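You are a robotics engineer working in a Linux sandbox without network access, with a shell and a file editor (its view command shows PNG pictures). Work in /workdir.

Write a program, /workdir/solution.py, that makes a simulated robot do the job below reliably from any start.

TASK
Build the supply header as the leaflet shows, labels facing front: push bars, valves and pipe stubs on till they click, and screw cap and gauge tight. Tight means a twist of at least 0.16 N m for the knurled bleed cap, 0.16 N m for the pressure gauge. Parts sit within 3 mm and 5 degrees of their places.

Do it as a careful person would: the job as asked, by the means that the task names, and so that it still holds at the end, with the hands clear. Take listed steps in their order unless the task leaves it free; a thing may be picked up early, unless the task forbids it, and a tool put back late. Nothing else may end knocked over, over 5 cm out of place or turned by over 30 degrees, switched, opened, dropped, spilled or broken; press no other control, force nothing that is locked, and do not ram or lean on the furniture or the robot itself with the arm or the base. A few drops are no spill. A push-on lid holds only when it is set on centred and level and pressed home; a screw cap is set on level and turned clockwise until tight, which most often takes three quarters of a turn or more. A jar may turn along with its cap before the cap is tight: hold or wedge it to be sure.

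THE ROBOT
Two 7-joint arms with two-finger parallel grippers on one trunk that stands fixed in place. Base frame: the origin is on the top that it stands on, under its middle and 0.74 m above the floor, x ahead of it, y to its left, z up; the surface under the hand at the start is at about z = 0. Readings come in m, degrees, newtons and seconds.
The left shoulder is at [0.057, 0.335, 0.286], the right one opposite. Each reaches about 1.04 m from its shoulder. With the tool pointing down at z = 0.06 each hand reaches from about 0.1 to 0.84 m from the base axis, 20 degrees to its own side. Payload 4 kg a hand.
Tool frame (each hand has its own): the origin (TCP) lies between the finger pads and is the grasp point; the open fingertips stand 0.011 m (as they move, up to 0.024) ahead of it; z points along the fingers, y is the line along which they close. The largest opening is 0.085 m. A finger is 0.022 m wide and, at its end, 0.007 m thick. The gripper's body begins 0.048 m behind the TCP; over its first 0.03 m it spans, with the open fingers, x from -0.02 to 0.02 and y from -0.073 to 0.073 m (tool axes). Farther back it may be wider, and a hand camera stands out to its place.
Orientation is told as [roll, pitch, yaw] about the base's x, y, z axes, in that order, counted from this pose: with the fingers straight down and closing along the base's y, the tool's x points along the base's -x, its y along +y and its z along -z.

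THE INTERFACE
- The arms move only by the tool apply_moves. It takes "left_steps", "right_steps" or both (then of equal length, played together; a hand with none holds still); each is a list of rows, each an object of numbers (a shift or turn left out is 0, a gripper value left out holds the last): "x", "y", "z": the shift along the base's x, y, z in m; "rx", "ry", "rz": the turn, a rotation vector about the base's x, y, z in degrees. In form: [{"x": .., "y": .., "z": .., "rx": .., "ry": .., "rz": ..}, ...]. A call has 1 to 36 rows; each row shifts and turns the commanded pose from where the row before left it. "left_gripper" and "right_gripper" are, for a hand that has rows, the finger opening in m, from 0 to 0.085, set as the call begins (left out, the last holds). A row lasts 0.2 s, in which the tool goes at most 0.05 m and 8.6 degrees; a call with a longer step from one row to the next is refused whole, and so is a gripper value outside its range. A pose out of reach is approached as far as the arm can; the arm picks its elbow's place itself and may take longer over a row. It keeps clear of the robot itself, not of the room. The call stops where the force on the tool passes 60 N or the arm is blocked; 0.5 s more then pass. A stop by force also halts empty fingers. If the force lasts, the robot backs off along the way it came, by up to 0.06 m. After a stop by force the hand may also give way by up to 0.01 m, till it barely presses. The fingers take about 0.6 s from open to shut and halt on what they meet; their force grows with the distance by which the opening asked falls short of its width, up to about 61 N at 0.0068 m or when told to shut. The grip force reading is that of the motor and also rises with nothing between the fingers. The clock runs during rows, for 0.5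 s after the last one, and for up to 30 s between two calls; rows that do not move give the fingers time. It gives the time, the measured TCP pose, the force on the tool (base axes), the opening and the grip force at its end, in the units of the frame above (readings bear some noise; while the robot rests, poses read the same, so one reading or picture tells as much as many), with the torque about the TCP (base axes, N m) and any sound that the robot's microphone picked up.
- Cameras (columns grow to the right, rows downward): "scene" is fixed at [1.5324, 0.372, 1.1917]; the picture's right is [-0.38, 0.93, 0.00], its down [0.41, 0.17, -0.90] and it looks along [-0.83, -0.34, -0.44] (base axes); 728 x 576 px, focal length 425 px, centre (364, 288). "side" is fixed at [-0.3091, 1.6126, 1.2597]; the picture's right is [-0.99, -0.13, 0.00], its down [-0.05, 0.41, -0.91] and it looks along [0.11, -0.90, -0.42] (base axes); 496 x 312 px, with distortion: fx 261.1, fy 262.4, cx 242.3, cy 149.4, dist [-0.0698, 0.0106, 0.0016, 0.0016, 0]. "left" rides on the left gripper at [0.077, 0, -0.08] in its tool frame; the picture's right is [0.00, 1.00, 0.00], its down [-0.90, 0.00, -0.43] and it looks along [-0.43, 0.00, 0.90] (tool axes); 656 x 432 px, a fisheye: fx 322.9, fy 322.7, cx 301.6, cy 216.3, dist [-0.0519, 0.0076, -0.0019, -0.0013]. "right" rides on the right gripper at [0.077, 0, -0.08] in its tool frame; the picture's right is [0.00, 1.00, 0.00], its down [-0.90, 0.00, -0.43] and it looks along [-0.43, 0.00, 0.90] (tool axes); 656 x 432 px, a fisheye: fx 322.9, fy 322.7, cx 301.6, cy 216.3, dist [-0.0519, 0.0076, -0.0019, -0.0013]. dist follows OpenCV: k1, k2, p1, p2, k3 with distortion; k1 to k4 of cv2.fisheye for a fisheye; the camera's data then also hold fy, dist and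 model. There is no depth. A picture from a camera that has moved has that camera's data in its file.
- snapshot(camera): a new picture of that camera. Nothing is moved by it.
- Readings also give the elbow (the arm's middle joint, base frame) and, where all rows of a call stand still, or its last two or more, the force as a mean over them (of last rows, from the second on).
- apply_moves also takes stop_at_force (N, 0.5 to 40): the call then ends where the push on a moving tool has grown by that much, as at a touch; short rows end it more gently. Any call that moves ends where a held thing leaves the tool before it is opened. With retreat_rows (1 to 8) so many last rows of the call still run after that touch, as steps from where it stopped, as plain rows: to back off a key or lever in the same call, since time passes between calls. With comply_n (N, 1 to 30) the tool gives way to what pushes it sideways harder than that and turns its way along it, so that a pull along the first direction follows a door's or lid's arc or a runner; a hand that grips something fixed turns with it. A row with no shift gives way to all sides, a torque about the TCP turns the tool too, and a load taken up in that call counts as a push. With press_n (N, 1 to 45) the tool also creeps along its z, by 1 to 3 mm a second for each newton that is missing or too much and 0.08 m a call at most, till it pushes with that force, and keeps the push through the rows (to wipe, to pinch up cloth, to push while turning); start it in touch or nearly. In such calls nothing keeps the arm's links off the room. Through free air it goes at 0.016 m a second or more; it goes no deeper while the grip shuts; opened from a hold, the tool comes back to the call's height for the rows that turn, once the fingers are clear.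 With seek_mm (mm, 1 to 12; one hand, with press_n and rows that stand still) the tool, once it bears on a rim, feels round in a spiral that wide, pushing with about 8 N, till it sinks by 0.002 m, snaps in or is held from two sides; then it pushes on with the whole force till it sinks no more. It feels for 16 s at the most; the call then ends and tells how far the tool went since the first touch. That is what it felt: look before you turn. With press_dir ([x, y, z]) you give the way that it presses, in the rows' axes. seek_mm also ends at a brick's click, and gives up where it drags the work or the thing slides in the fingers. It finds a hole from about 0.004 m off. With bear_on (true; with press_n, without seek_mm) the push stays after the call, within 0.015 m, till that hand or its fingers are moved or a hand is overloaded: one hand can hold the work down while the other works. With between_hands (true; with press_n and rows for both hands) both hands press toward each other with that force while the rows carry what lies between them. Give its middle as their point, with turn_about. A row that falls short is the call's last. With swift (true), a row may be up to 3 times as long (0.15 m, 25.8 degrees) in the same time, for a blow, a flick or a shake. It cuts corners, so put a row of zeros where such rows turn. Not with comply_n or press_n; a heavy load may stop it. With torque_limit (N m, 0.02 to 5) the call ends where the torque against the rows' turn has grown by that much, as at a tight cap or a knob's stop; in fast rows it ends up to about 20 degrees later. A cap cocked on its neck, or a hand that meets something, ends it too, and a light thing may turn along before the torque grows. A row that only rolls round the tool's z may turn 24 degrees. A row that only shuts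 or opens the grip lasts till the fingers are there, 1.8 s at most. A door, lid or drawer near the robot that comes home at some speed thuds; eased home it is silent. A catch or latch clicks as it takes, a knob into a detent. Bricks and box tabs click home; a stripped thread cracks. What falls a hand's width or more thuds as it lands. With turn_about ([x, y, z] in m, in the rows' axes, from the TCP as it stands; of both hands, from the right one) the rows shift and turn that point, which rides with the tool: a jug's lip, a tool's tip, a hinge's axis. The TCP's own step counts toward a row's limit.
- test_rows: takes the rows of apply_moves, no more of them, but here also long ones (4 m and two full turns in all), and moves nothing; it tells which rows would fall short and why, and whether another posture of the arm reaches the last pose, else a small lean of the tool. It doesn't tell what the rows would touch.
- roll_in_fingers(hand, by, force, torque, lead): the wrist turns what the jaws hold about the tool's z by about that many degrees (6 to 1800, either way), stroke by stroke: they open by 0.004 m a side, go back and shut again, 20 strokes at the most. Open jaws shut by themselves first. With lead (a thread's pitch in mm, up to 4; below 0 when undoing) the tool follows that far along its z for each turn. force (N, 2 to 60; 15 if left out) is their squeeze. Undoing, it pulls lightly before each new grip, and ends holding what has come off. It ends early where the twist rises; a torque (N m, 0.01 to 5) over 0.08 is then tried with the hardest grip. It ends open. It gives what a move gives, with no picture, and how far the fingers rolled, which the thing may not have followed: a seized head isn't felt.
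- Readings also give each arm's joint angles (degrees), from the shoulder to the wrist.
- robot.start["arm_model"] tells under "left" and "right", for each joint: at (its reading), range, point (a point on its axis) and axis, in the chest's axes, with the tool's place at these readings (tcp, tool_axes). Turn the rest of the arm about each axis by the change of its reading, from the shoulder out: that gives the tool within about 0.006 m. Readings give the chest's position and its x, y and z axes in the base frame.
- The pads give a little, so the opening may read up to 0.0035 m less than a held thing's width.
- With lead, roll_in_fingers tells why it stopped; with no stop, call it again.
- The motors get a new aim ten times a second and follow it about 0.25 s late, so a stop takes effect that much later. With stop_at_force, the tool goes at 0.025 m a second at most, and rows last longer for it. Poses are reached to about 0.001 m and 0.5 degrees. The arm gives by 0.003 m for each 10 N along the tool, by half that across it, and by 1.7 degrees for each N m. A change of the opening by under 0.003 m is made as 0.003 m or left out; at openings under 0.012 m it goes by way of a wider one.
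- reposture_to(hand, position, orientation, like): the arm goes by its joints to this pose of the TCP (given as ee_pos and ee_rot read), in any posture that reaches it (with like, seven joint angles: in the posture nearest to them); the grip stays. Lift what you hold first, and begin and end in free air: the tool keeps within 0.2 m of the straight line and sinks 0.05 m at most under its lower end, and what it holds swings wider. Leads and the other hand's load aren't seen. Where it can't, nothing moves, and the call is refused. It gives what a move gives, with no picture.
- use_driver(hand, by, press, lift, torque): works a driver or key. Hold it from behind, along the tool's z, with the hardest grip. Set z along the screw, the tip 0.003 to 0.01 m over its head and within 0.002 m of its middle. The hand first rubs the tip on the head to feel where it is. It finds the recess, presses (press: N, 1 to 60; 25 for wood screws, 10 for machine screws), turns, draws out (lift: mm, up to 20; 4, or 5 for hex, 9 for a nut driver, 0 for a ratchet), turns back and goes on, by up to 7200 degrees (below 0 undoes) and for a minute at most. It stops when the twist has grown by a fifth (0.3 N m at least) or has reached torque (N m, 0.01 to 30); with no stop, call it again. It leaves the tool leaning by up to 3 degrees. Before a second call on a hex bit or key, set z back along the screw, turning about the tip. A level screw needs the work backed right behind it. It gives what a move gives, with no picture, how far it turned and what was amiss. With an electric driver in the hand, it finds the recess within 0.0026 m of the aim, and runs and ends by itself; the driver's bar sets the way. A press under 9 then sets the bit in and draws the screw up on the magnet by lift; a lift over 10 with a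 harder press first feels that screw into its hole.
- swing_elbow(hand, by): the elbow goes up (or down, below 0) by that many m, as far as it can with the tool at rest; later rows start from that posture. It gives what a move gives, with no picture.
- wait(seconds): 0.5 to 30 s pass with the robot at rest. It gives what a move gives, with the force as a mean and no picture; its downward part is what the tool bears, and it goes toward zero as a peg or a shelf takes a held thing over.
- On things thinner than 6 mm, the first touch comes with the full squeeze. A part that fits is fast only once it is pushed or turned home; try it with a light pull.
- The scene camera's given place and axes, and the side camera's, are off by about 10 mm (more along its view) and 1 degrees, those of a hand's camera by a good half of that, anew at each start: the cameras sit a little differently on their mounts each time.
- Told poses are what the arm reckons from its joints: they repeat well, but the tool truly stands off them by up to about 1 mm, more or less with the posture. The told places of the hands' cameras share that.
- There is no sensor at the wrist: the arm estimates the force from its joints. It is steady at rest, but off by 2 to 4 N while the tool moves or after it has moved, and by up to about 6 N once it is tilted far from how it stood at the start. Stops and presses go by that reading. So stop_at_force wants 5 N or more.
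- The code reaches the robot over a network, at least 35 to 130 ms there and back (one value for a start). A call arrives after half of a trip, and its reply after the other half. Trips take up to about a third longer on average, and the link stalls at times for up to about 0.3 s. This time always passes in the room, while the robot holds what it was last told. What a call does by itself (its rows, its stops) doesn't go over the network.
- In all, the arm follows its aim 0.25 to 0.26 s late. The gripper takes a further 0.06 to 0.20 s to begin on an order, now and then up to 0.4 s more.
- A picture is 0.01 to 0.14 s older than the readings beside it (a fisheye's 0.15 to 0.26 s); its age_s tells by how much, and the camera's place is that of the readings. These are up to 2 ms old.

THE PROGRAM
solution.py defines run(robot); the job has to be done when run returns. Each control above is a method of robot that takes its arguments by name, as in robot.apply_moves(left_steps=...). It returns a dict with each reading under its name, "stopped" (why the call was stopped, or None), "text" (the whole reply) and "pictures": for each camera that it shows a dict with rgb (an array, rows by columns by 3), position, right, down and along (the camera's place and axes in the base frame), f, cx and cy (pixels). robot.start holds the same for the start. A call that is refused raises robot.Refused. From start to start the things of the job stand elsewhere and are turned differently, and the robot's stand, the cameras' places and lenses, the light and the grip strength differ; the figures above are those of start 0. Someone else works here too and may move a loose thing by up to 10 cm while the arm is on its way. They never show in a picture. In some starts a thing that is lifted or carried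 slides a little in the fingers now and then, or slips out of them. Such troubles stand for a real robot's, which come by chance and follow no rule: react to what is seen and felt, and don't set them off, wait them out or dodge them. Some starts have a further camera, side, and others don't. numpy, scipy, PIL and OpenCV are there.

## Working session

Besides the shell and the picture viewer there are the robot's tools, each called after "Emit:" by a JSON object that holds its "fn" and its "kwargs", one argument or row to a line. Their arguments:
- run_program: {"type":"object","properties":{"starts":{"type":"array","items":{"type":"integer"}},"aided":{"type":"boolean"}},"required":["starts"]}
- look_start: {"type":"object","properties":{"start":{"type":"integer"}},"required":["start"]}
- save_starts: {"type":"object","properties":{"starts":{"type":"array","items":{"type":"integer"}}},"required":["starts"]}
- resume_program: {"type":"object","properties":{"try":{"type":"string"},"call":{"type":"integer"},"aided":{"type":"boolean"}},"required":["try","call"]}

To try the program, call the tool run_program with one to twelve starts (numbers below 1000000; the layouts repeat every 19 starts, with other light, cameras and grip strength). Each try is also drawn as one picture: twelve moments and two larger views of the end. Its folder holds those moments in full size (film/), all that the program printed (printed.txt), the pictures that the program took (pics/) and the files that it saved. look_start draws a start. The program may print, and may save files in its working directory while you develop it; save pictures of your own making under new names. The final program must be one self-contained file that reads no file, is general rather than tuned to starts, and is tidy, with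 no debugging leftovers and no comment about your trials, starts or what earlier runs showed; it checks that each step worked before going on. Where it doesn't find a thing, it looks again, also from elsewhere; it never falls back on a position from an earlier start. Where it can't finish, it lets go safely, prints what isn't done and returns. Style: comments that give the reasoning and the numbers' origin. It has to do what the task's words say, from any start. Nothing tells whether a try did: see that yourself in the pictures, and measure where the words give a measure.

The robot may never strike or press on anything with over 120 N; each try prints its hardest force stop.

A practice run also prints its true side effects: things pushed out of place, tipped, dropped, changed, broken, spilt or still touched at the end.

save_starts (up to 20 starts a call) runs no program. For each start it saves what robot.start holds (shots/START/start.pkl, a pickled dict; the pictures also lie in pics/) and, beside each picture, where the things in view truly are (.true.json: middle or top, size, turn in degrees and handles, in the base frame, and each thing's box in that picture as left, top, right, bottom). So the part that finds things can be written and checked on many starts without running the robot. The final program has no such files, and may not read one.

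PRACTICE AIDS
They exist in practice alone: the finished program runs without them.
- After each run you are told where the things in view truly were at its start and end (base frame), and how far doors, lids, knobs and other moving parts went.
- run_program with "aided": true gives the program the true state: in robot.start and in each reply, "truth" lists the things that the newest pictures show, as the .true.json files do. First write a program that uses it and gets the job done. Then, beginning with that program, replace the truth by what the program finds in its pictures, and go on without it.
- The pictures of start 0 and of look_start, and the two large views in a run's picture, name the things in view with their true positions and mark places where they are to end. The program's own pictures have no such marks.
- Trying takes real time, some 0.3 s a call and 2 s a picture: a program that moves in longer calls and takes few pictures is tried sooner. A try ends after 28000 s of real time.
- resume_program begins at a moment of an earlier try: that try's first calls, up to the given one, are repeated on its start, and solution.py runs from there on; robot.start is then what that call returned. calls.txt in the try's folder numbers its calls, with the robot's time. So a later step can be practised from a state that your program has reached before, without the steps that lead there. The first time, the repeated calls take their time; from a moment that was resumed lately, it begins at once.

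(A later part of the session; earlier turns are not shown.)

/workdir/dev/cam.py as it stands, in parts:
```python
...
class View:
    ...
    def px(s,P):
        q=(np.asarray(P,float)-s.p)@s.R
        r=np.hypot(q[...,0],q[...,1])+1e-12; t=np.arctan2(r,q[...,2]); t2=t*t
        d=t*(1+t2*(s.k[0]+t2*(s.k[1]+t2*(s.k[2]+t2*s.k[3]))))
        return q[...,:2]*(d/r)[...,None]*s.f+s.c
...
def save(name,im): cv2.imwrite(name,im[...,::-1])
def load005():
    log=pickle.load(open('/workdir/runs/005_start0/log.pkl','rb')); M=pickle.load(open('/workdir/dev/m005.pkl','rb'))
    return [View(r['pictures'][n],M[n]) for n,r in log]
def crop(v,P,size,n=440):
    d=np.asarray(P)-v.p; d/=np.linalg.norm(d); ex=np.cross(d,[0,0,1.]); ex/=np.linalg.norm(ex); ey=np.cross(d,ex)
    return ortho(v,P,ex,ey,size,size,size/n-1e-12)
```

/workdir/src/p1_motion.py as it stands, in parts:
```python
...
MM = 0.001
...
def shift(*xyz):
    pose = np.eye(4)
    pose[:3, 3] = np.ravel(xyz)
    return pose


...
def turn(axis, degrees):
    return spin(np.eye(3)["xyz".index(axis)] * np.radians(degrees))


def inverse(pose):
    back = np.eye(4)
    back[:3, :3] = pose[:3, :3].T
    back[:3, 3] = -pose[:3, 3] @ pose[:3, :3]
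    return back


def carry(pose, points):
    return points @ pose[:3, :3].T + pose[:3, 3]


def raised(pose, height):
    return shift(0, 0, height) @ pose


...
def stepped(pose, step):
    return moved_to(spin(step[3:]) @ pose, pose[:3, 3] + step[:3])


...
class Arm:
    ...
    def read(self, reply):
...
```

View /tmp/a.png

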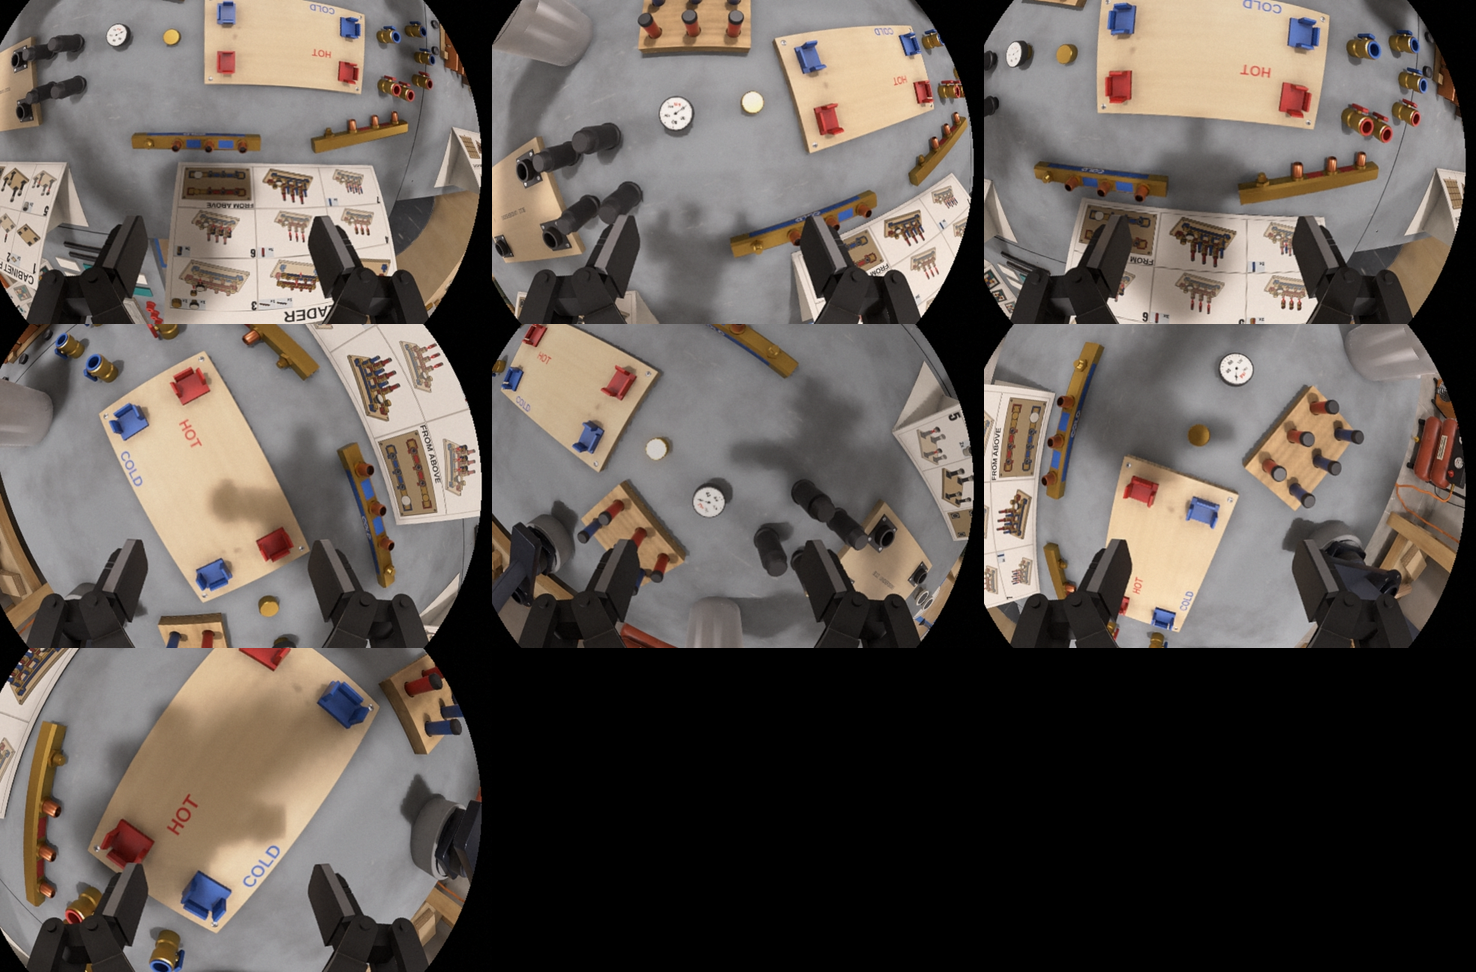

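View /tmp/b.png

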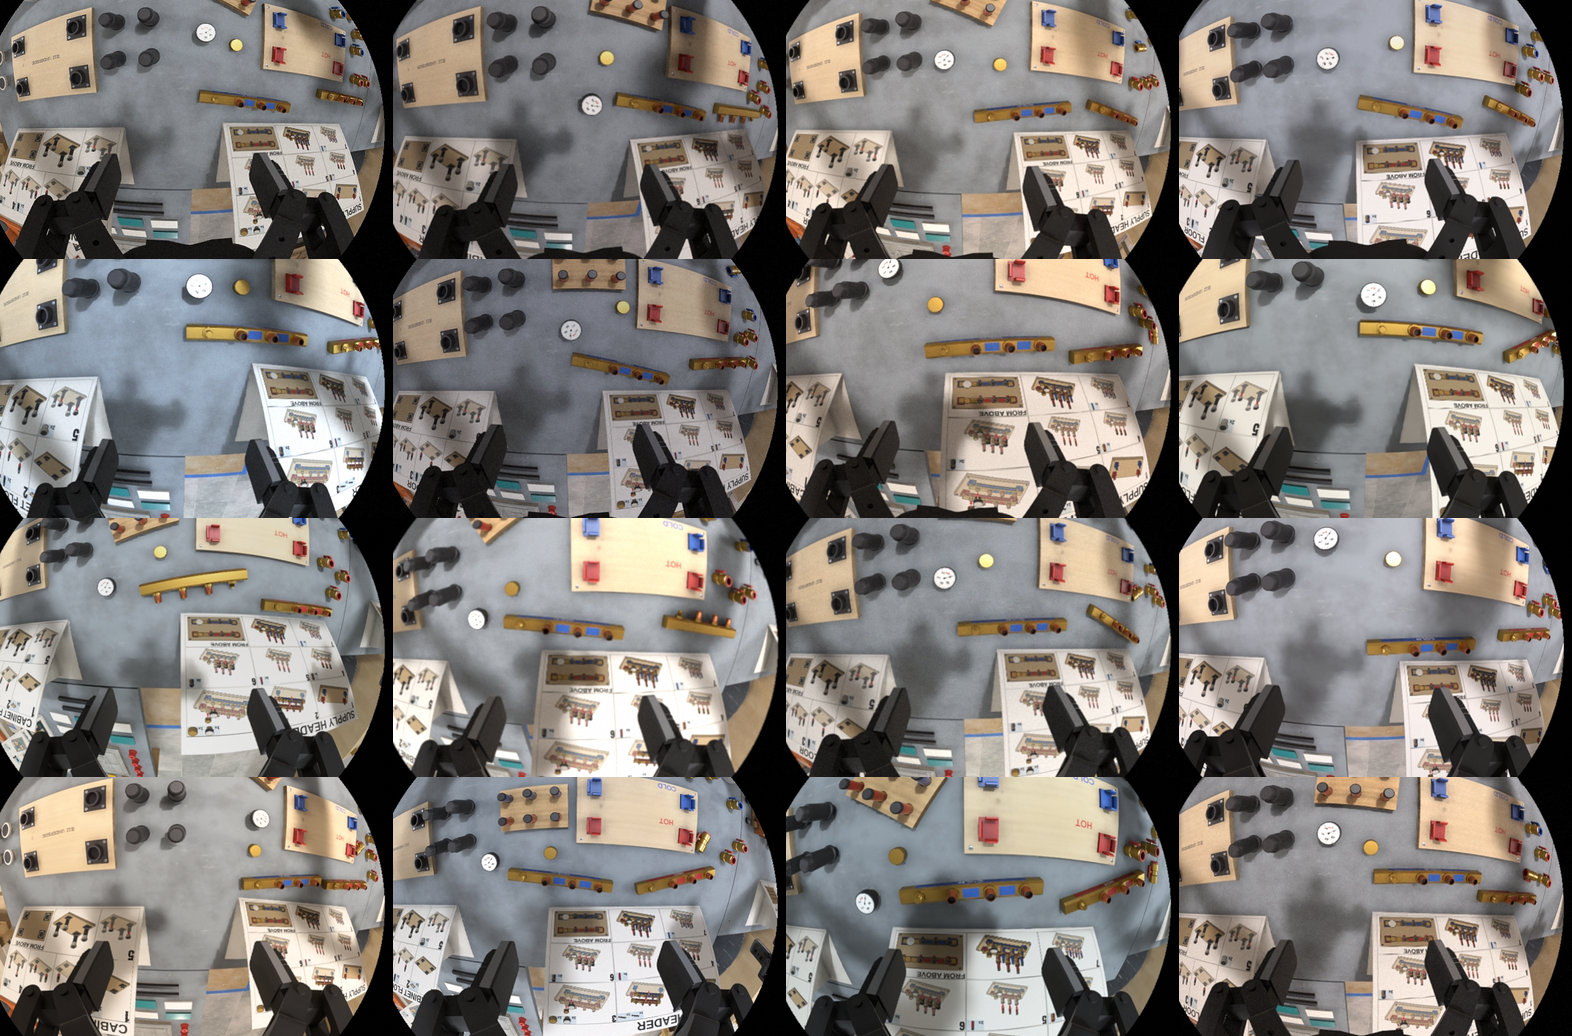

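```bash
cd /workdir && cat > /tmp/c1.py <<'E'
import sys; sys.path.insert(0,'dev')
from cam import *
V=load005()
def best(P,n,lo=0,hi=90):
    o=[]
    for i,v in enumerate(V):
        d=v.p-P; el=np.degrees(np.arcsin(d[2]/np.linalg.norm(d))); uv=v.px(P)
        if lo<=el<=hi and 40<uv[0]<600 and 30<uv[1]<290: o.append((np.linalg.norm(d),i,el))
    return sorted(o)[:n]
rows=[]
for P,s in (((.349,.482,.027),.08),((.13,.562,.012),.08),((.176,.125,.045),.1)):
    P=np.array(P); b=best(P,2,0,55)+best(P,2,55,90); print(b)
    rows.append(np.hstack([crop(V[i],P,s,380)[:380,:380] for _,i,_ in b]))
save('/tmp/a.png',np.vstack(rows))
E
python3 /tmp/c1.py
```

```text
[(np.float64(0.18068243251912647), 16, np.float64(53.17307208850275)), (np.float64(0.2089092664647083), 14, np.float64(47.53369280199471)), (np.float64(0.1571000146642771), 12, np.float64(79.5954341831507)), (np.float64(0.16719489769393248), 15, np.float64(65.85288984231205))]
[(np.float64(0.2328515539271665), 9, np.float64(53.30788918987962)), (np.float64(0.3047056450955914), 10, np.float64(33.62421016209676)), (np.float64(0.18184341587431865), 20, np.float64(69.87141080218066)), (np.float64(0.1875264819646379), 19, np.float64(66.87298402216982))]
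[(np.float64(0.17609017460376788), 33, np.float64(54.345934703852464)), (np.float64(0.18282987805807274), 31, np.float64(45.12821642678336)), (np.float64(0.15676590548673475), 32, np.float64(72.1184532683306)), (np.float64(0.17448742618860963), 30, np.float64(59.20417444848984))]
```

View /tmp/a.png

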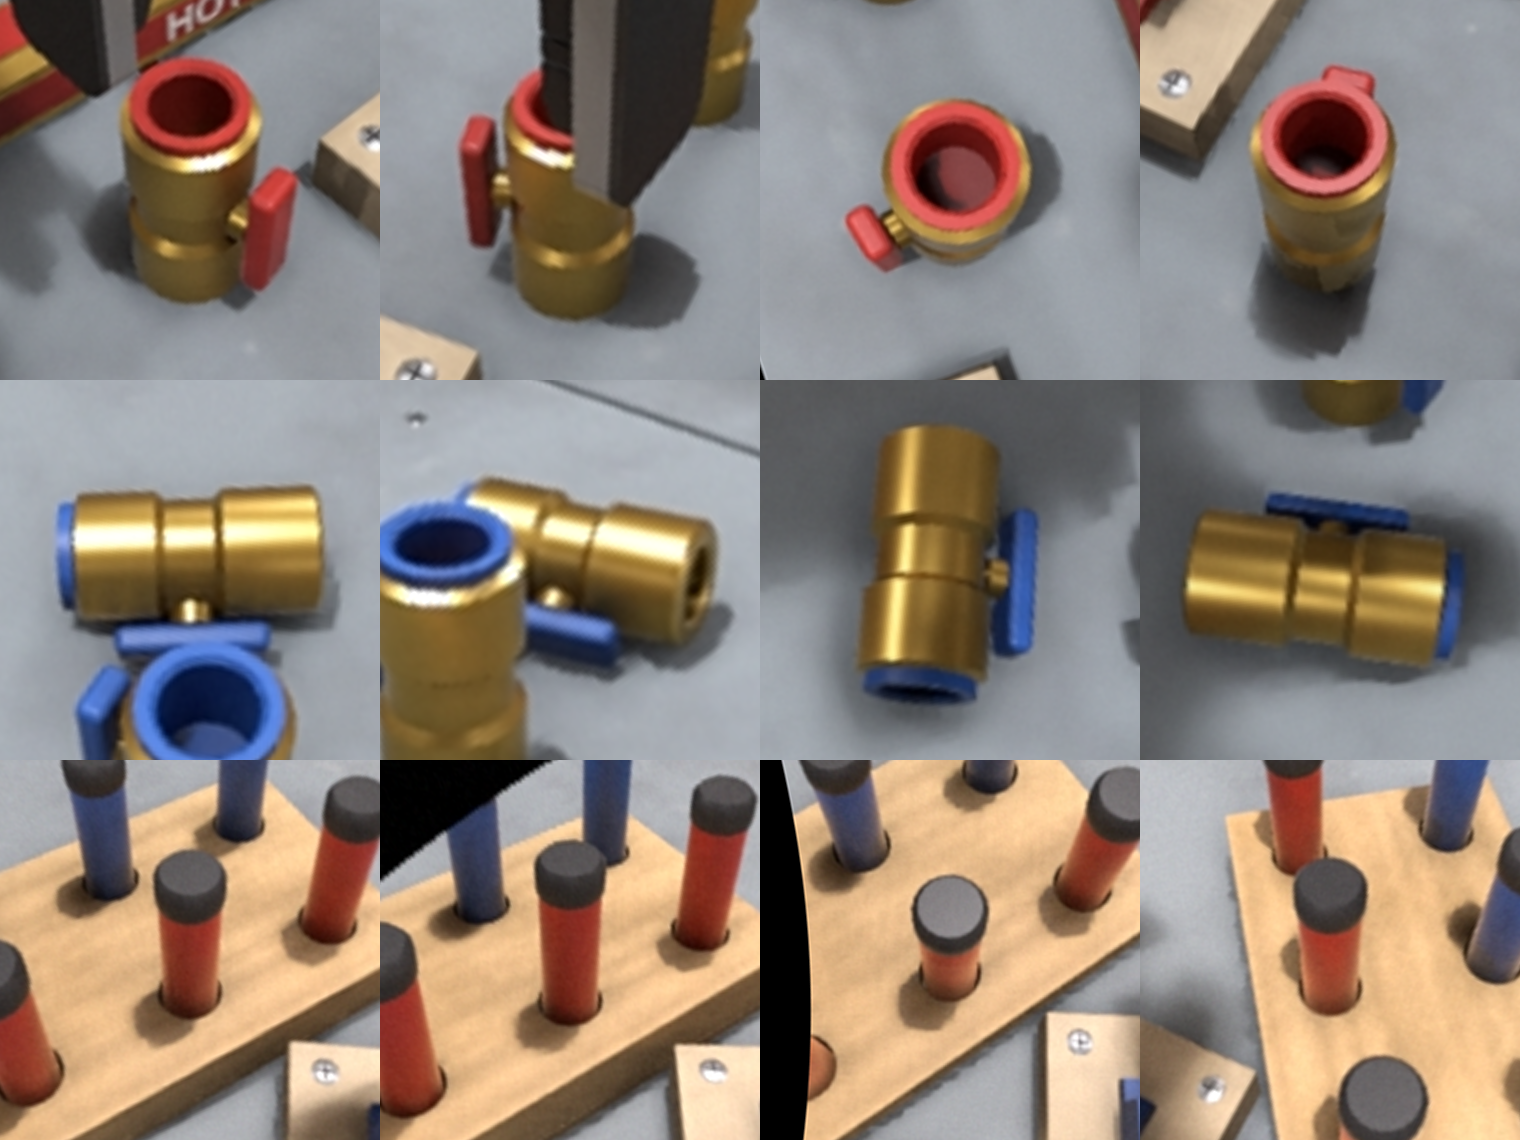

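```bash
cd /workdir && cat > /tmp/c2.py <<'E'
exec(open('/tmp/c1.py').read().split('rows=[]')[0])
rows=[]
for P,s in (((.307,.41,.025),.07),((.2227,.19,.025),.07),((.438,.09,.025),.08)):
    P=np.array(P); b=(best(P,2,0,55)+best(P,2,55,90)+best(P,4))[:4]; print([(i,round(e)) for _,i,e in b])
    rows.append(np.hstack([crop(V[i],P,s,330)[:330,:330] for _,i,_ in b]))
r=[]
for P,s in (((.349,.123,.009),.06),((.307,-.03,.018),.08)):
    P=np.array(P); b=(best(P,1,0,50)+best(P,1,50,90)); print([(i,round(e)) for _,i,e in b])
    r+=[crop(V[i],P,s,330)[:330,:330] for _,i,_ in b]
rows.append(np.hstack(r))
save('/tmp/a.png',np.vstack(rows))
E
python3 /tmp/c2.py
```

```text
[(14, 54), (16, 44), (10, 71), (11, 60)]
[(35, 46), (41, 50), (29, 84), (32, 70)]
[(36, 54), (31, 47), (37, 69), (34, 59)]
[(29, 47), (36, 85)]
[(35, 46), (39, 54)]
```

View /tmp/a.png

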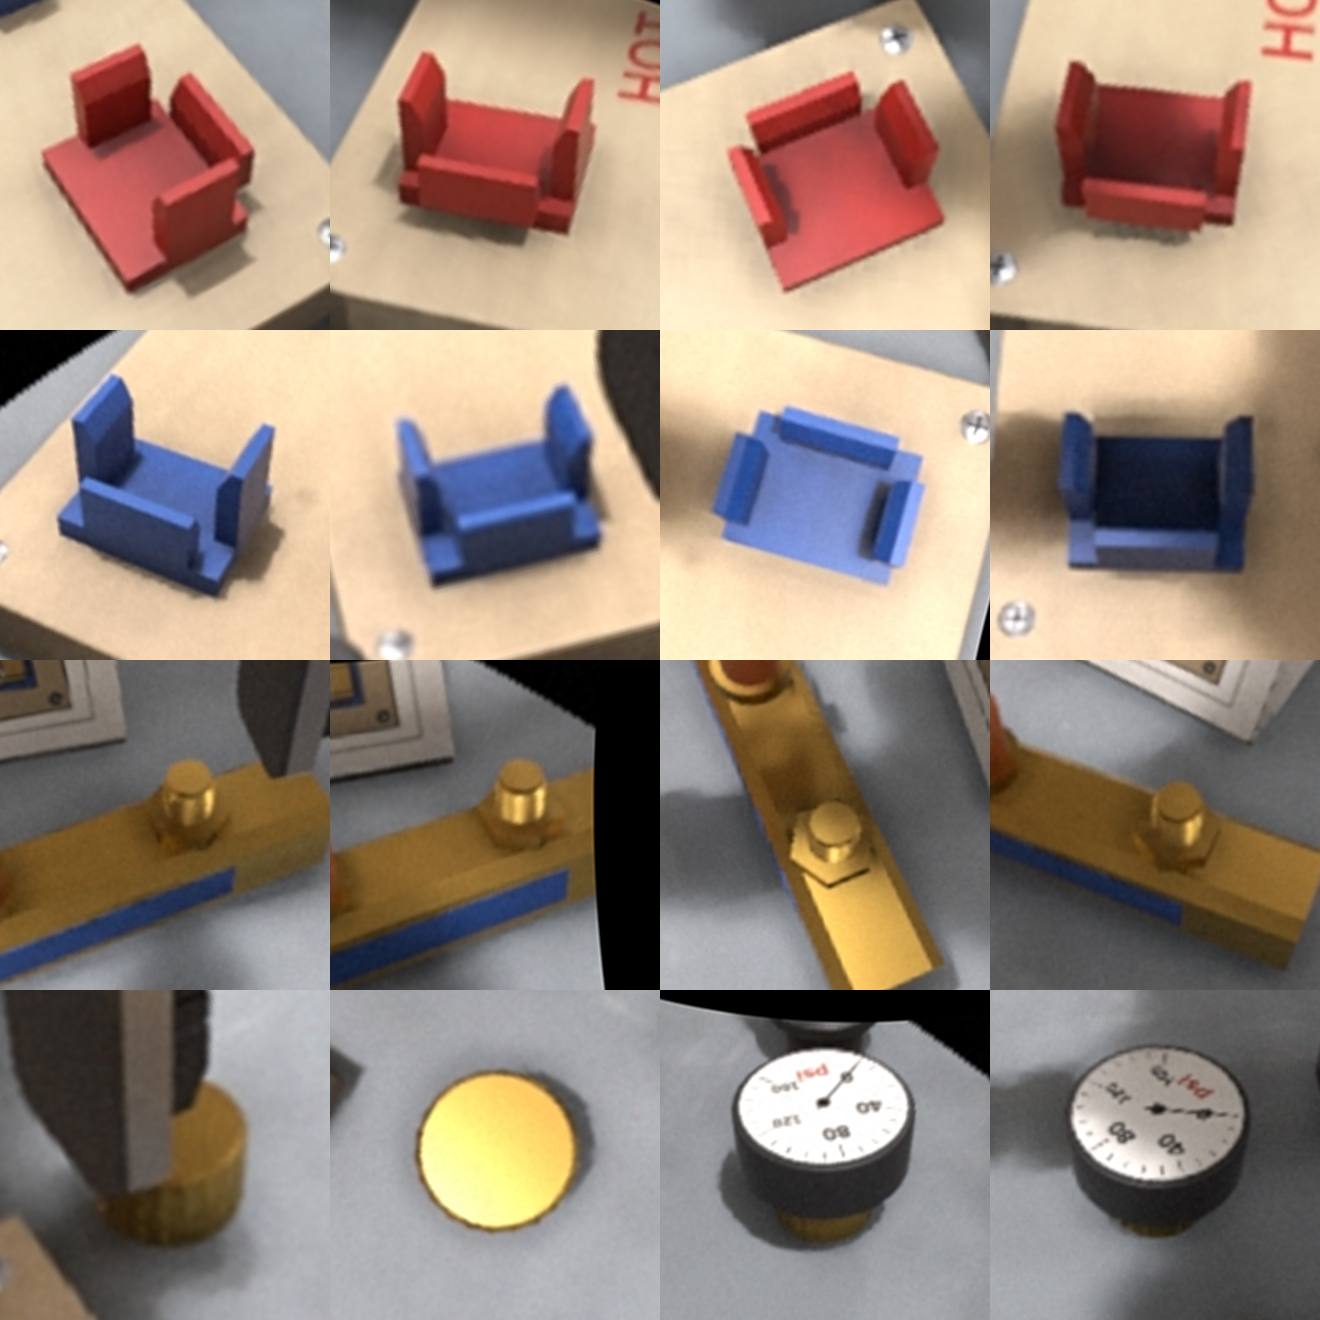

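```bash
cd /workdir && cat > src/p2_shapes.py <<'E'


# ----------------------------------------------------------------------------------------------
# Shapes (given in mm, as measured in calibrated close-up pictures)
# ----------------------------------------------------------------------------------------------

GREY, WOOD, BRASS, COPPER, RED, BLUE, BLACK, WHITE = range(8)


class Solid:
    """A convex piece of one colour: the planes of its faces, and points along its edges."""

    def __init__(self, corners, colour):
        self.corners, self.colour = np.array(corners, float) * MM, colour
        self.middle = self.corners.mean(axis=0)
        self.radius = np.linalg.norm(self.corners - self.middle, axis=1).max()
        hull = ConvexHull(self.corners)
        self.planes = np.unique(hull.equations.round(7), axis=0)
        points, along, faces = [], [], []
        for face, corner in itertools.product(range(len(hull.simplices)), range(3)):
            other = hull.neighbors[face, corner]
            normals = hull.equations[[face, other], :3]
            if other > face and normals[0] @ normals[1] < 0.9999:
                start, end = self.corners[np.delete(hull.simplices[face], corner)]
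                length = np.linalg.norm(end - start)
                count = int(np.ceil(length / max(2 * MM, length / 40)))
                points += [start + (end - start) * (i + 0.5) / count for i in range(count)]
                along += [(end - start) / length] * count
                faces += [normals] * count
        self.points, self.along, self.faces = np.array(points), np.array(along), np.array(faces)

    def depth(self, origin, rays):
        """How far these unit rays go till they meet it."""
        depth = np.full(len(rays), np.inf)
        near = passing(origin, rays, self.middle, self.radius)
        if near.any():
            slope = rays[near] @ self.planes[:, :3].T + 1e-12
            reach = -(self.planes[:, :3] @ origin + self.planes[:, 3]) / slope
            enter = np.where(slope < 0, reach, 0).max(axis=1)
            depth[near] = np.where(enter < np.where(slope > 0, reach, np.inf).min(axis=1), enter, np.inf)
        return depth


def passing(origin, rays, middle, radius):
    offset = middle - origin
    return offset @ offset - np.maximum(rays @ offset, 0) ** 2 < radius ** 2


def block(xs, ys, zs, colour):
    return Solid(list(itertools.product(xs, ys, zs)), colour)


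def lathe(profile, colour, x=0.0):
    """A round piece about an upright axis, from pairs of height and diameter."""
    around = np.radians(np.arange(0, 360, 12))
    return Solid([(x + d / 2 * np.cos(a), d / 2 * np.sin(a), z) for z, d in profile for a in around], colour)


class Shape:
    """Solids in a thing's own frame: z up as it stands in the header, the origin under its foot."""

    def __init__(self, solids):
        self.solids = solids
        self.corners = np.vstack([solid.corners for solid in solids])
        self.middle = (self.corners.min(axis=0) + self.corners.max(axis=0)) / 2
        self.radius = np.linalg.norm(self.corners - self.middle, axis=1).max()


class Thing:
    """A shape at a pose in the base frame."""

    def __init__(self, shape, pose):
        self.shape, self.pose = shape, pose

    @property
    def middle(self):
        return carry(self.pose, self.shape.middle)


def cast(things, origin, rays):
    """The depth of what each ray meets first, and its colour; the table lies behind everything."""
    depth, colour = np.full(len(rays), np.inf), np.full(len(rays), GREY)
    for thing in things:
        near = np.flatnonzero(passing(origin, rays, thing.middle, thing.shape.radius))
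        if len(near):
            start, local = carry(inverse(thing.pose), origin), rays[near] @ thing.pose[:3, :3]
            for solid in thing.shape.solids:
                met = solid.depth(start, local)
                first = met < depth[near]
                depth[near[first]], colour[near[first]] = met[first], solid.colour
    return depth, colour
E
cat > dev/dims.py <<'E'
# parametric shapes for measuring
def board_s(p):
    S=[block((-p['bx'],p['bx']),(-p['by'],p['by']),(0,p['bz']),WOOD)]
    for sx,col in ((1,RED),(-1,BLUE)):
        x=sx*p['row']
        for s in (1,-1):
            S.append(block((x-p['px'],x+p['px']),(s*p['p0'],s*p['p1']),(p['bz'],p['pz']),col))
            for t in (1,-1):
                S.append(Solid([(x+t*a,s*y,z) for y in (p['t0'],p['t1']) for a,z in ((13.3,p['pz']),(p['to'],p['pz']),(p['to'],p['tz']),(p['ti'],p['tz']),(13.3,p['tz']-4))],col))
            S.append(Solid([(x+t*p['wx'],s*y,z) for t in (1,-1) for y,z in ((118.3,p['pz']),(p['wo'],p['pz']),(p['wo'],p['wz']),(p['wi'],p['wz']),(118.3,p['wz']-4))],col))
    return S
board_p=dict(bx=80,by=145,bz=17,row=42.5,px=18.5,p0=92,p1=123,pz=23,t0=102,t1=118,to=18.5,ti=16.5,tz=42,wx=12,wo=123,wi=121,wz=35)
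def bar_s(p,col):
    S=[Solid([(s*w,y,z) for s in (1,-1) for y in (-p['l'],p['l']) for w,z in ((p['w'],0),(p['w'],p['cz']),(p['cw'],p['h']))],BRASS)]
    S.append(block((-p['w']-.2,-p['w']+.5),(-p['fl'],p['fl']),(p['f0'],p['f1']),col))
    for y0,y1 in ((p['a0'],p['a1']),(p['b0'],p['b1'])): S.append(block((-p['lw'],p['lw']),(y0,y1),(p['h']-.5,p['h']+.2),col))
    def at(s,y): return Solid(s.corners/MM+[0,y,0],s.colour)
    for y in (p['s0'],p['s1'],p['s2']):
        S.append(at(lathe([(p['h'],p['cd']),(p['ch'],p['cd'])],BRASS),y))
        S.append(at(lathe([(p['ch'],p['sd']),(p['sh'],p['sd'])],COPPER),y))
    S.append(at(lathe([(p['h'],p['hd']),(p['hh'],p['hd'])],BRASS),p['ny']))
    S.append(at(lathe([(p['hh'],p['nd']),(p['nh'],p['nd'])],BRASS),p['ny']))
    return S
bar_p=dict(l=118,w=13,cz=21.5,cw=9,h=26,fl=87,f0=4,f1=17.5,a0=43,a1=70,b0=-13.5,b1=13.5,lw=7.5,s0=85.5,s1=28.5,s2=-28.5,cd=21,ch=30,sd=15,sh=50,hd=19,hh=32,ny=-83,nd=10,nh=42)
def valve_s(p,col):
    return [lathe([(0,p['d']-2),(1,p['d']),(p['z1']-1.5,p['d']),(p['z1'],p['wd'])],BRASS),lathe([(p['z1'],p['wd']),(p['z2'],p['wd'])],BRASS),
      lathe([(p['z2'],p['wd']),(p['z2']+1.5,p['d']),(p['z3']-1.5,p['d']),(p['z3'],p['d']-3)],BRASS),lathe([(p['z3'],p['rd']),(p['z4'],p['rd'])],col),
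      block((-p['h0'],-10),(-3,3),(24,30),BRASS),block((-p['h1'],-p['h0']),(-p['hw'],p['hw']),(p['hz0'],p['hz1']),col)]
valve_p=dict(d=26,wd=22,z1=21,z2=34,z3=50.5,z4=54,rd=22,h0=17,h1=22.5,hw=4.5,hz0=11,hz1=43)
def stub_s(p,col): return [lathe([(15,p['d']),(p['z1'],p['d'])],col),lathe([(p['z1'],p['e']),(p['z2']-1,p['e']),(p['z2'],p['e']-2)],BLACK)]
stub_p=dict(d=15,e=17,z1=62,z2=71)
def cap_s(p): return [lathe([(0,p['d']),(p['z']-.7,p['d']),(p['z'],p['d']-1.4)],BRASS)]
cap_p=dict(d=28,z=18)
def gauge_s(p): return [lathe([(0,p['f']),(p['z1'],p['f'])],BRASS),lathe([(p['z1'],p['d']),(p['z2']-.8,p['d']),(p['z2'],p['d']-1.6)],BLACK),lathe([(p['z2']-.5,p['w']),(p['z2']+.1,p['w'])],WHITE)]
gauge_p=dict(f=24,z1=18,d=42,z2=35,w=39)
E
python3 - <<'E'
import pickle
d=pickle.load(open('/workdir/runs/011_start101/log.pkl','rb'))
p=d['views'][0]['pic']; print({k:v for k,v in p.items() if k!='rgb'})
print([ (t['name'],t['centre'],t['yaw'],t['tilt']) for t in d['start']['truth'] if t['tilt']], d['start']['truth'][0])
log=pickle.load(open('/workdir/runs/005_start0/log.pkl','rb')); print(log[0][1].keys())
E
```

```text
{'position': array([ 0.2696, -0.1474,  0.3186]), 'right': array([0.3081, 0.9514, 0.    ]), 'down': array([ 0.9353, -0.3029,  0.1832]), 'along': array([ 0.1743, -0.0564, -0.983 ]), 'f': 322.9, 'cx': 301.6, 'cy': 216.3, 'fy': 322.7, 'dist': array([-0.0519,  0.0076, -0.0019, -0.0013]), 'model': 'fisheye', 'age_s': 0.247}
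[('hot header bar', [0.416, 0.269, 0.013], -76.0, 90)] {'name': 'hot header bar', 'centre': [0.416, 0.269, 0.013], 'size': [0.236, 0.026, 0.05], 'yaw': -76.0, 'tilt': 90, 'foot_top_z': [0.0, 0.026]}
dict_keys(['stopped', 'text', 'taken', 'pictures'])
```

```bash
cd /workdir && cat > src/p3_vision.py <<'E'


# ----------------------------------------------------------------------------------------------
# Pictures, and fitting shapes to their edges
# ----------------------------------------------------------------------------------------------

COLOURS = []


def hues(rgb, grey):
    """Log ratios red : green and blue : green, and log brightness, with the table as neutral."""
    red, green, blue = np.moveaxis(np.log(rgb / grey + 0.06), -1, 0)
    return np.stack([red - green, blue - green, (red + green + blue) / 3], axis=-1)


class View:
    """One picture of a hand's fisheye camera."""

    def __init__(self, picture, arm):
        self.arm = arm
        self.image = cv2.GaussianBlur(picture["rgb"].astype(np.float32), (0, 0), 0.6)
        axes = np.transpose([picture["right"], picture["down"], picture["along"]])
        self.told = shift(picture["position"])
        self.told[:3, :3] = Rotation.from_matrix(axes).as_matrix()
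        self.focal = np.array([picture["f"], picture.get("fy", picture["f"])])
        self.centre = np.array([picture["cx"], picture["cy"]])
        self.lens = np.r_[np.asarray(picture["dist"])[::-1], 1.0]
        self.hand = []

    @property
    def pose(self):
        return self.told @ stepped(np.eye(4), self.arm.mount)

    def pixels(self, points):
        local = carry(inverse(self.pose), points)
        aside = np.hypot(local[..., 0], local[..., 1]) + 1e-12
        off_axis = np.arctan2(aside, local[..., 2])
        scale = off_axis * np.polyval(self.lens, np.minimum(off_axis, 1.2) ** 2) / aside
        return local[..., :2] * scale[..., None] * self.focal + self.centre

    def shows(self, pixels):
        """Inside the frame and inside the lens's circle, which darkens from about 1.03 focal lengths."""
        size = np.array(self.image.shape[1::-1])
        return (((pixels > 2) & (pixels < size - 3)).all(axis=-1)
                & (np.linalg.norm((pixels - self.centre) / self.focal, axis=-1) < 1.0))

    def colours(self, rgb):
        """How likely these pixel values are of each colour."""
        features = hues(rgb, self.arm.grey).astype(np.float32)
        odds = np.zeros(rgb.shape[:-1] + (8,), np.float32)
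        for colour, weight, mean, spread in COLOURS:
            distance = (((features - np.float32(mean)) / np.float32(spread)) ** 2).sum(axis=-1)
            odds[..., colour] += weight / np.prod(spread) * (1 + distance / 6) ** -4.5
        return odds / odds.sum(axis=-1, keepdims=True)

    def outline(self, thing, others):
        """Where the thing should show an edge between two colours.

        Gives the points, the shift in space that moves each one outward by a pixel, the colours
        inside and outside, and the solids that they belong to.
        """
        eye = self.pose[:3, 3]
        local_eye = carry(inverse(thing.pose), eye)
        found = []
        for index, solid in enumerate(thing.shape.solids):
            sight = solid.points - local_eye
            facing = np.einsum("nfk,nk->nf", solid.faces, sight)
            rim = facing[:, 0] * facing[:, 1] < 0
            out = np.cross(sight[rim], solid.along[rim])
            out *= np.sign(np.einsum("nfk,nk->n", solid.faces[rim], out))[:, None]
            # An edge that points at the camera is too short in the picture to be found.
            clear = np.linalg.norm(out, axis=1) > 0.15 * np.linalg.norm(sight[rim], axis=1)
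            found.append(np.c_[solid.points[rim], out, np.full((rim.sum(), 2), (solid.colour, index))][clear])
        found = np.vstack(found)
        points = carry(thing.pose, found[:, :3])
        seen = self.shows(self.pixels(points))
        found, points = found[seen], points[seen]
        distance = np.linalg.norm(points - eye, axis=1, keepdims=True)
        out = found[:, 3:6] @ thing.pose[:3, :3].T
        out *= distance / self.focal[0] / np.linalg.norm(out, axis=1, keepdims=True)
        rays = np.vstack([points + k * out - eye for k in (-0.3, -2, 0.3, 2)])
        rays /= np.linalg.norm(rays, axis=1, keepdims=True)
        depth, colour = (values.reshape(4, -1) for values in cast([thing] + others + self.hand, eye, rays))
        keep = ((colour[:2] == found[:, 6]).all(axis=0) & (colour[2] == colour[3]) & (colour[2] != colour[0])
                & (depth[0] > distance[:, 0] - 4 * MM) & (depth[3] > distance[:, 0] - 8 * MM))
        return points[keep], out[keep], colour[0, keep], colour[3, keep], found[keep, 7].astype(int)

    def edges(self, thing, others, reach):
        """Looks for the outline within so many pixels: points, outward steps, offsets and strengths."""
        points, out, inner, outer, _ = self.outline(thing, others)
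        if not len(points):
            return points, out, np.zeros(0), np.zeros(0)
        steps = np.arange(-2 * int(reach) - 6, 2 * int(reach) + 7) / 2
        start = self.pixels(points)
        lines = (start[:, None] + steps[:, None] * (self.pixels(points + out) - start)[:, None]).astype(np.float32)
        rgb = cv2.remap(self.image, lines[..., 0], lines[..., 1], cv2.INTER_LINEAR)
        odds, each = self.colours(rgb), np.arange(len(points))
        # The right colours 1 to 3 pixels to either side tell an edge from shadows and highlights ...
        side = ndimage.uniform_filter1d(odds[each, :, inner] - odds[each, :, outer], 5, axis=1)
        contrast = np.clip(side[:, 2:-10] - side[:, 10:-2], 0, None) / 2
        # ... and the steepest change of the pixel values tells where exactly it lies.
        slope = np.linalg.norm(rgb[:, 2:] - rgb[:, :-2], axis=2)[:, 4:-4]
        peak = (slope[:, 1:-1] >= slope[:, :-2]) & (slope[:, 1:-1] > slope[:, 2:])
        strength = contrast * peak * slope[:, 1:-1] / (slope[:, 1:-1] + 8)
        best = np.argmax(strength / (1 + (steps[6:-6] / reach) ** 2), axis=1)
        before, at, after = (slope[each, best + k] for k in range(3))
        fine = np.clip((after - before) / (2 * (2 * at - before - after) + 1e-6), -0.5, 0.5)
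        return points, out, steps[6 + best] + fine / 2, strength[each, best]
E
cat > dev/lib.py <<'E'
import sys,pickle,time,glob,json
sys.path.insert(0,'/workdir/dev')
import cam as oldcam
for f in sorted(glob.glob('/workdir/src/p[0-9]*.py')): exec(compile(open(f).read(),f,'exec'))
exec(open('/workdir/dev/dims.py').read())
class FakeArm:
    def __init__(s,name,mount): s.name=name; s.mount=np.array(mount,float); s.grey=None; s.pose=np.eye(4); s.opening=.085
def save(n,im): cv2.imwrite(n,np.clip(im,0,255).astype(np.uint8)[...,::-1])
def cropv(v,P,size,n=330):
    d=np.asarray(P)-v.pose[:3,3]; d/=np.linalg.norm(d); ex=np.cross(d,[0,0,1.]); ex/=np.linalg.norm(ex); ey=np.cross(d,ex)
    a,b=np.meshgrid(*[((np.arange(n)+.5)/n-.5)*size]*2)
    uv=v.pixels(P+a[...,None]*ex+b[...,None]*ey).astype(np.float32)
    im=np.clip(cv2.remap(v.image,uv[...,0],uv[...,1],cv2.INTER_CUBIC),0,255).astype(np.uint8)
    eye=v.pose[:3,3]
    def to(Q):
        r=Q-eye; r=r*(np.linalg.norm(P-eye)/(r@d))[:,None]+eye-P
        return (np.c_[r@ex,r@ey]/size+.5)*n-.5
    return im,to
def dots(im,uv,c):
    for p in uv: cv2.circle(im,tuple(int(x) for x in np.round(p*16)),12,c,-1,cv2.LINE_AA,4)
def allrays(v,step=1):
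    H,W=v.image.shape[:2]; uv=np.stack(np.meshgrid(np.arange(0,W,step),np.arange(0,H,step)),-1).astype(float)
    a=(uv-v.centre)/v.focal; d=np.linalg.norm(a,axis=-1)+1e-9; t=d.copy()
    for i in range(12): t=d/np.polyval(v.lens,np.minimum(t,1.2)**2)
    return uv,np.concatenate([a*(np.sin(t)/d)[...,None],np.cos(t)[...,None]],-1)@v.pose[:3,:3].T
E
cat > /tmp/t1.py <<'E'
exec(open('/workdir/dev/lib.py').read())
log=pickle.load(open('/workdir/runs/005_start0/log.pkl','rb')); M=pickle.load(open('/workdir/dev/m005.pkl','rb'))
arms={n:FakeArm(n,M[n][:6]) for n in M}
V=[View(r['pictures'][n],arms[n]) for n,r in log]
T=json.load(open('/workdir/shots/0/pics/000_scene.true.json'))['things']
things=[Thing(Shape(board_s(board_p)),shift(.2649,.2997,0))]; things[0].kind='board'
for t in T:
    n=t['name']; c=RED if ('red' in n or 'hot' in n) else BLUE; P=shift(*t['centre'][:2],0)@turn('z',t['yaw']+90)
    if t['tilt']: continue
    if 'bar' in n: th=Thing(Shape(bar_s(bar_p,c)),P); k='bar'
    elif 'valve' in n: th=Thing(Shape(valve_s(valve_p,c)),P@shift(.0045,0,0)); k='valve'
    elif 'stub' in n: th=Thing(Shape(stub_s(stub_p,c)),raised(P,.005)); k='stub'
    elif 'cap' in n: th=Thing(Shape(cap_s(cap_p)),P); k='cap'
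    else: th=Thing(Shape(gauge_s(gauge_p)),P); k='gauge'
    th.kind=k; th.col=c; things.append(th)
for n,a in arms.items():
    g=[]
    for v in V:
        if v.arm is a:
            p=v.pixels(np.array([(x,y,0) for x in np.arange(.1,.48,.01) for y in np.arange(0,.6,.01)])); p=p[v.shows(p)&(p[:,1]<270)].astype(int); c=v.image[p[:,1],p[:,0]]
            c=c[np.abs(np.log((c[:,0]+5)/(c[:,2]+5)))<.2]; g.append(np.percentile(c,70,axis=0))
    a.grey=np.median(g,axis=0); print(n,a.grey,np.round(np.array(g)[:,1]))
E
cat > /tmp/t2.py <<'E'
exec(open('/tmp/t1.py').read())
D={c:[] for c in range(8)}
for v in V[::2]:
    uv,r=allrays(v,2); d,c=cast(things,v.pose[:3,3],r.reshape(-1,3)); c=c.reshape(uv.shape[:2]); d=d.reshape(c.shape)
    G=v.pose[:3,3]-r*(v.pose[2,3]/r[...,2])[...,None]
    ok=(ndimage.minimum_filter(c,3)==ndimage.maximum_filter(c,3))&v.shows(uv)&(uv[...,1]<270)&((c>0)|((G[...,0]>.26)&(G[...,0]<.47)&(G[...,1]>0)&(G[...,1]<.62)&(r[...,2]<0)))
    h=hues(v.image[::2,::2],v.arm.grey)
    for k in range(8): D[k].append(h[ok&(c==k)])
import matplotlib; matplotlib.use('Agg'); import matplotlib.pyplot as plt
f,ax=plt.subplots(1,2,figsize=(15,7))
for k,col in enumerate(['gray','tan','gold','darkorange','red','blue','black','cyan']):
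    d=np.vstack(D[k]); print(k,len(d),np.percentile(d,[5,50,95],axis=0).round(2).T.tolist()); d=d[np.random.permutation(len(d))[:2500]]
    ax[0].plot(d[:,0],d[:,1],'.',c=col,ms=2); ax[1].plot(d[:,0]-d[:,1],d[:,2],'.',c=col,ms=2)
plt.tight_layout(); plt.savefig('/tmp/a.png')
E
python3 /tmp/t2.py
```

```text
left [156.63228 160.86359 166.25276] [137. 164. 164. 114. 161. 164. 155. 164. 153. 167. 174. 162. 158. 171.
 155. 155. 162. 158. 164. 122. 118.]
right [173.0265  174.4375  178.55344] [174. 169. 186. 203. 164. 178. 175. 168. 189. 187. 182. 163. 174. 173.
 168. 181. 176. 197. 168. 188. 159. 168.]Traceback (most recent call last):
  File "/tmp/t2.py", line 9, in <module>
    import matplotlib; matplotlib.use('Agg'); import matplotlib.pyplot as plt
    ^^^^^^^^^^^^^^^^^
ModuleNotFoundError: No module named 'matplotlib'
```

```bash
cd /workdir && cat >> dev/lib.py <<'E'
PAL=[(128,128,128),(225,190,140),(200,170,0),(255,110,0),(230,0,40),(0,60,255),(0,0,0),(0,220,220)]
def scatter(D,name,n=2500):
    im=np.full((700,1500,3),255,np.uint8)
    def A(d): return np.c_[(d[:,0]+1.2)/3.2*740,690-(d[:,1]+2)/3.4*690]
    def B(d): return np.c_[760+(d[:,0]-d[:,1]+2)/4.8*740,690-(d[:,2]+2.6)/3.4*690]
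    for t in np.arange(-2.5,3,.5):
        x=int((t+1.2)/3.2*740); y=int(690-(t+2)/3.4*690)
        if 0<=x<740: im[:,x]=225; cv2.putText(im,str(t),(x,695),0,.4,(0,0,0))
        if 0<=y<700: im[y,:740]=225; cv2.putText(im,str(t),(0,y),0,.4,(0,0,0))
        x=int(760+(t+2)/4.8*740); y=int(690-(t+2.6)/3.4*690)
        if 760<=x<1500: im[:,x]=225; cv2.putText(im,str(t),(x,695),0,.4,(0,0,0))
        if 0<=y<700: im[y,760:]=225; cv2.putText(im,str(t),(760,y),0,.4,(0,0,0))
    for k,d in D.items():
        d=d[np.random.permutation(len(d))[:n]]; dots(im,A(d),PAL[k]); dots(im,B(d),PAL[k])
    save(name,im)
E
sed -i '/^import matplotlib/,$d' /tmp/t2.py; cat >> /tmp/t2.py <<'E'
D={k:np.vstack(d) for k,d in D.items()}
for k,d in D.items(): print(k,len(d),np.percentile(d,[5,50,95],axis=0).round(2).T.tolist())
scatter(D,'/tmp/a.png'); pickle.dump(D,open('/tmp/D0.pkl','wb'))
E
python3 /tmp/t2.py | tail -8
```

```text
0 184009 [[-0.01, -0.0, 0.02], [-0.02, 0.0, 0.01], [-0.62, 0.01, 0.13]]
1 147078 [[0.02, 0.12, 0.18], [-0.25, -0.2, -0.17], [-0.42, 0.27, 0.4]]
2 27964 [[0.16, 0.28, 0.37], [-0.85, -0.69, -0.42], [-1.14, -0.67, 0.08]]
3 2836 [[0.16, 0.59, 0.71], [-0.62, -0.45, -0.04], [-2.31, -0.93, -0.61]]
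4 16983 [[0.53, 0.9, 1.27], [-0.35, -0.1, -0.03], [-1.68, -0.71, -0.13]]
5 15082 [[-0.49, -0.21, 0.06], [0.09, 0.41, 0.65], [-1.56, -0.71, 0.01]]
6 4544 [[0.03, 0.05, 0.14], [-0.09, -0.02, 0.0], [-1.44, -0.75, -0.23]]
7 1351 [[0.01, 0.01, 0.05], [-0.05, -0.02, -0.02], [0.08, 0.41, 0.41]]
```

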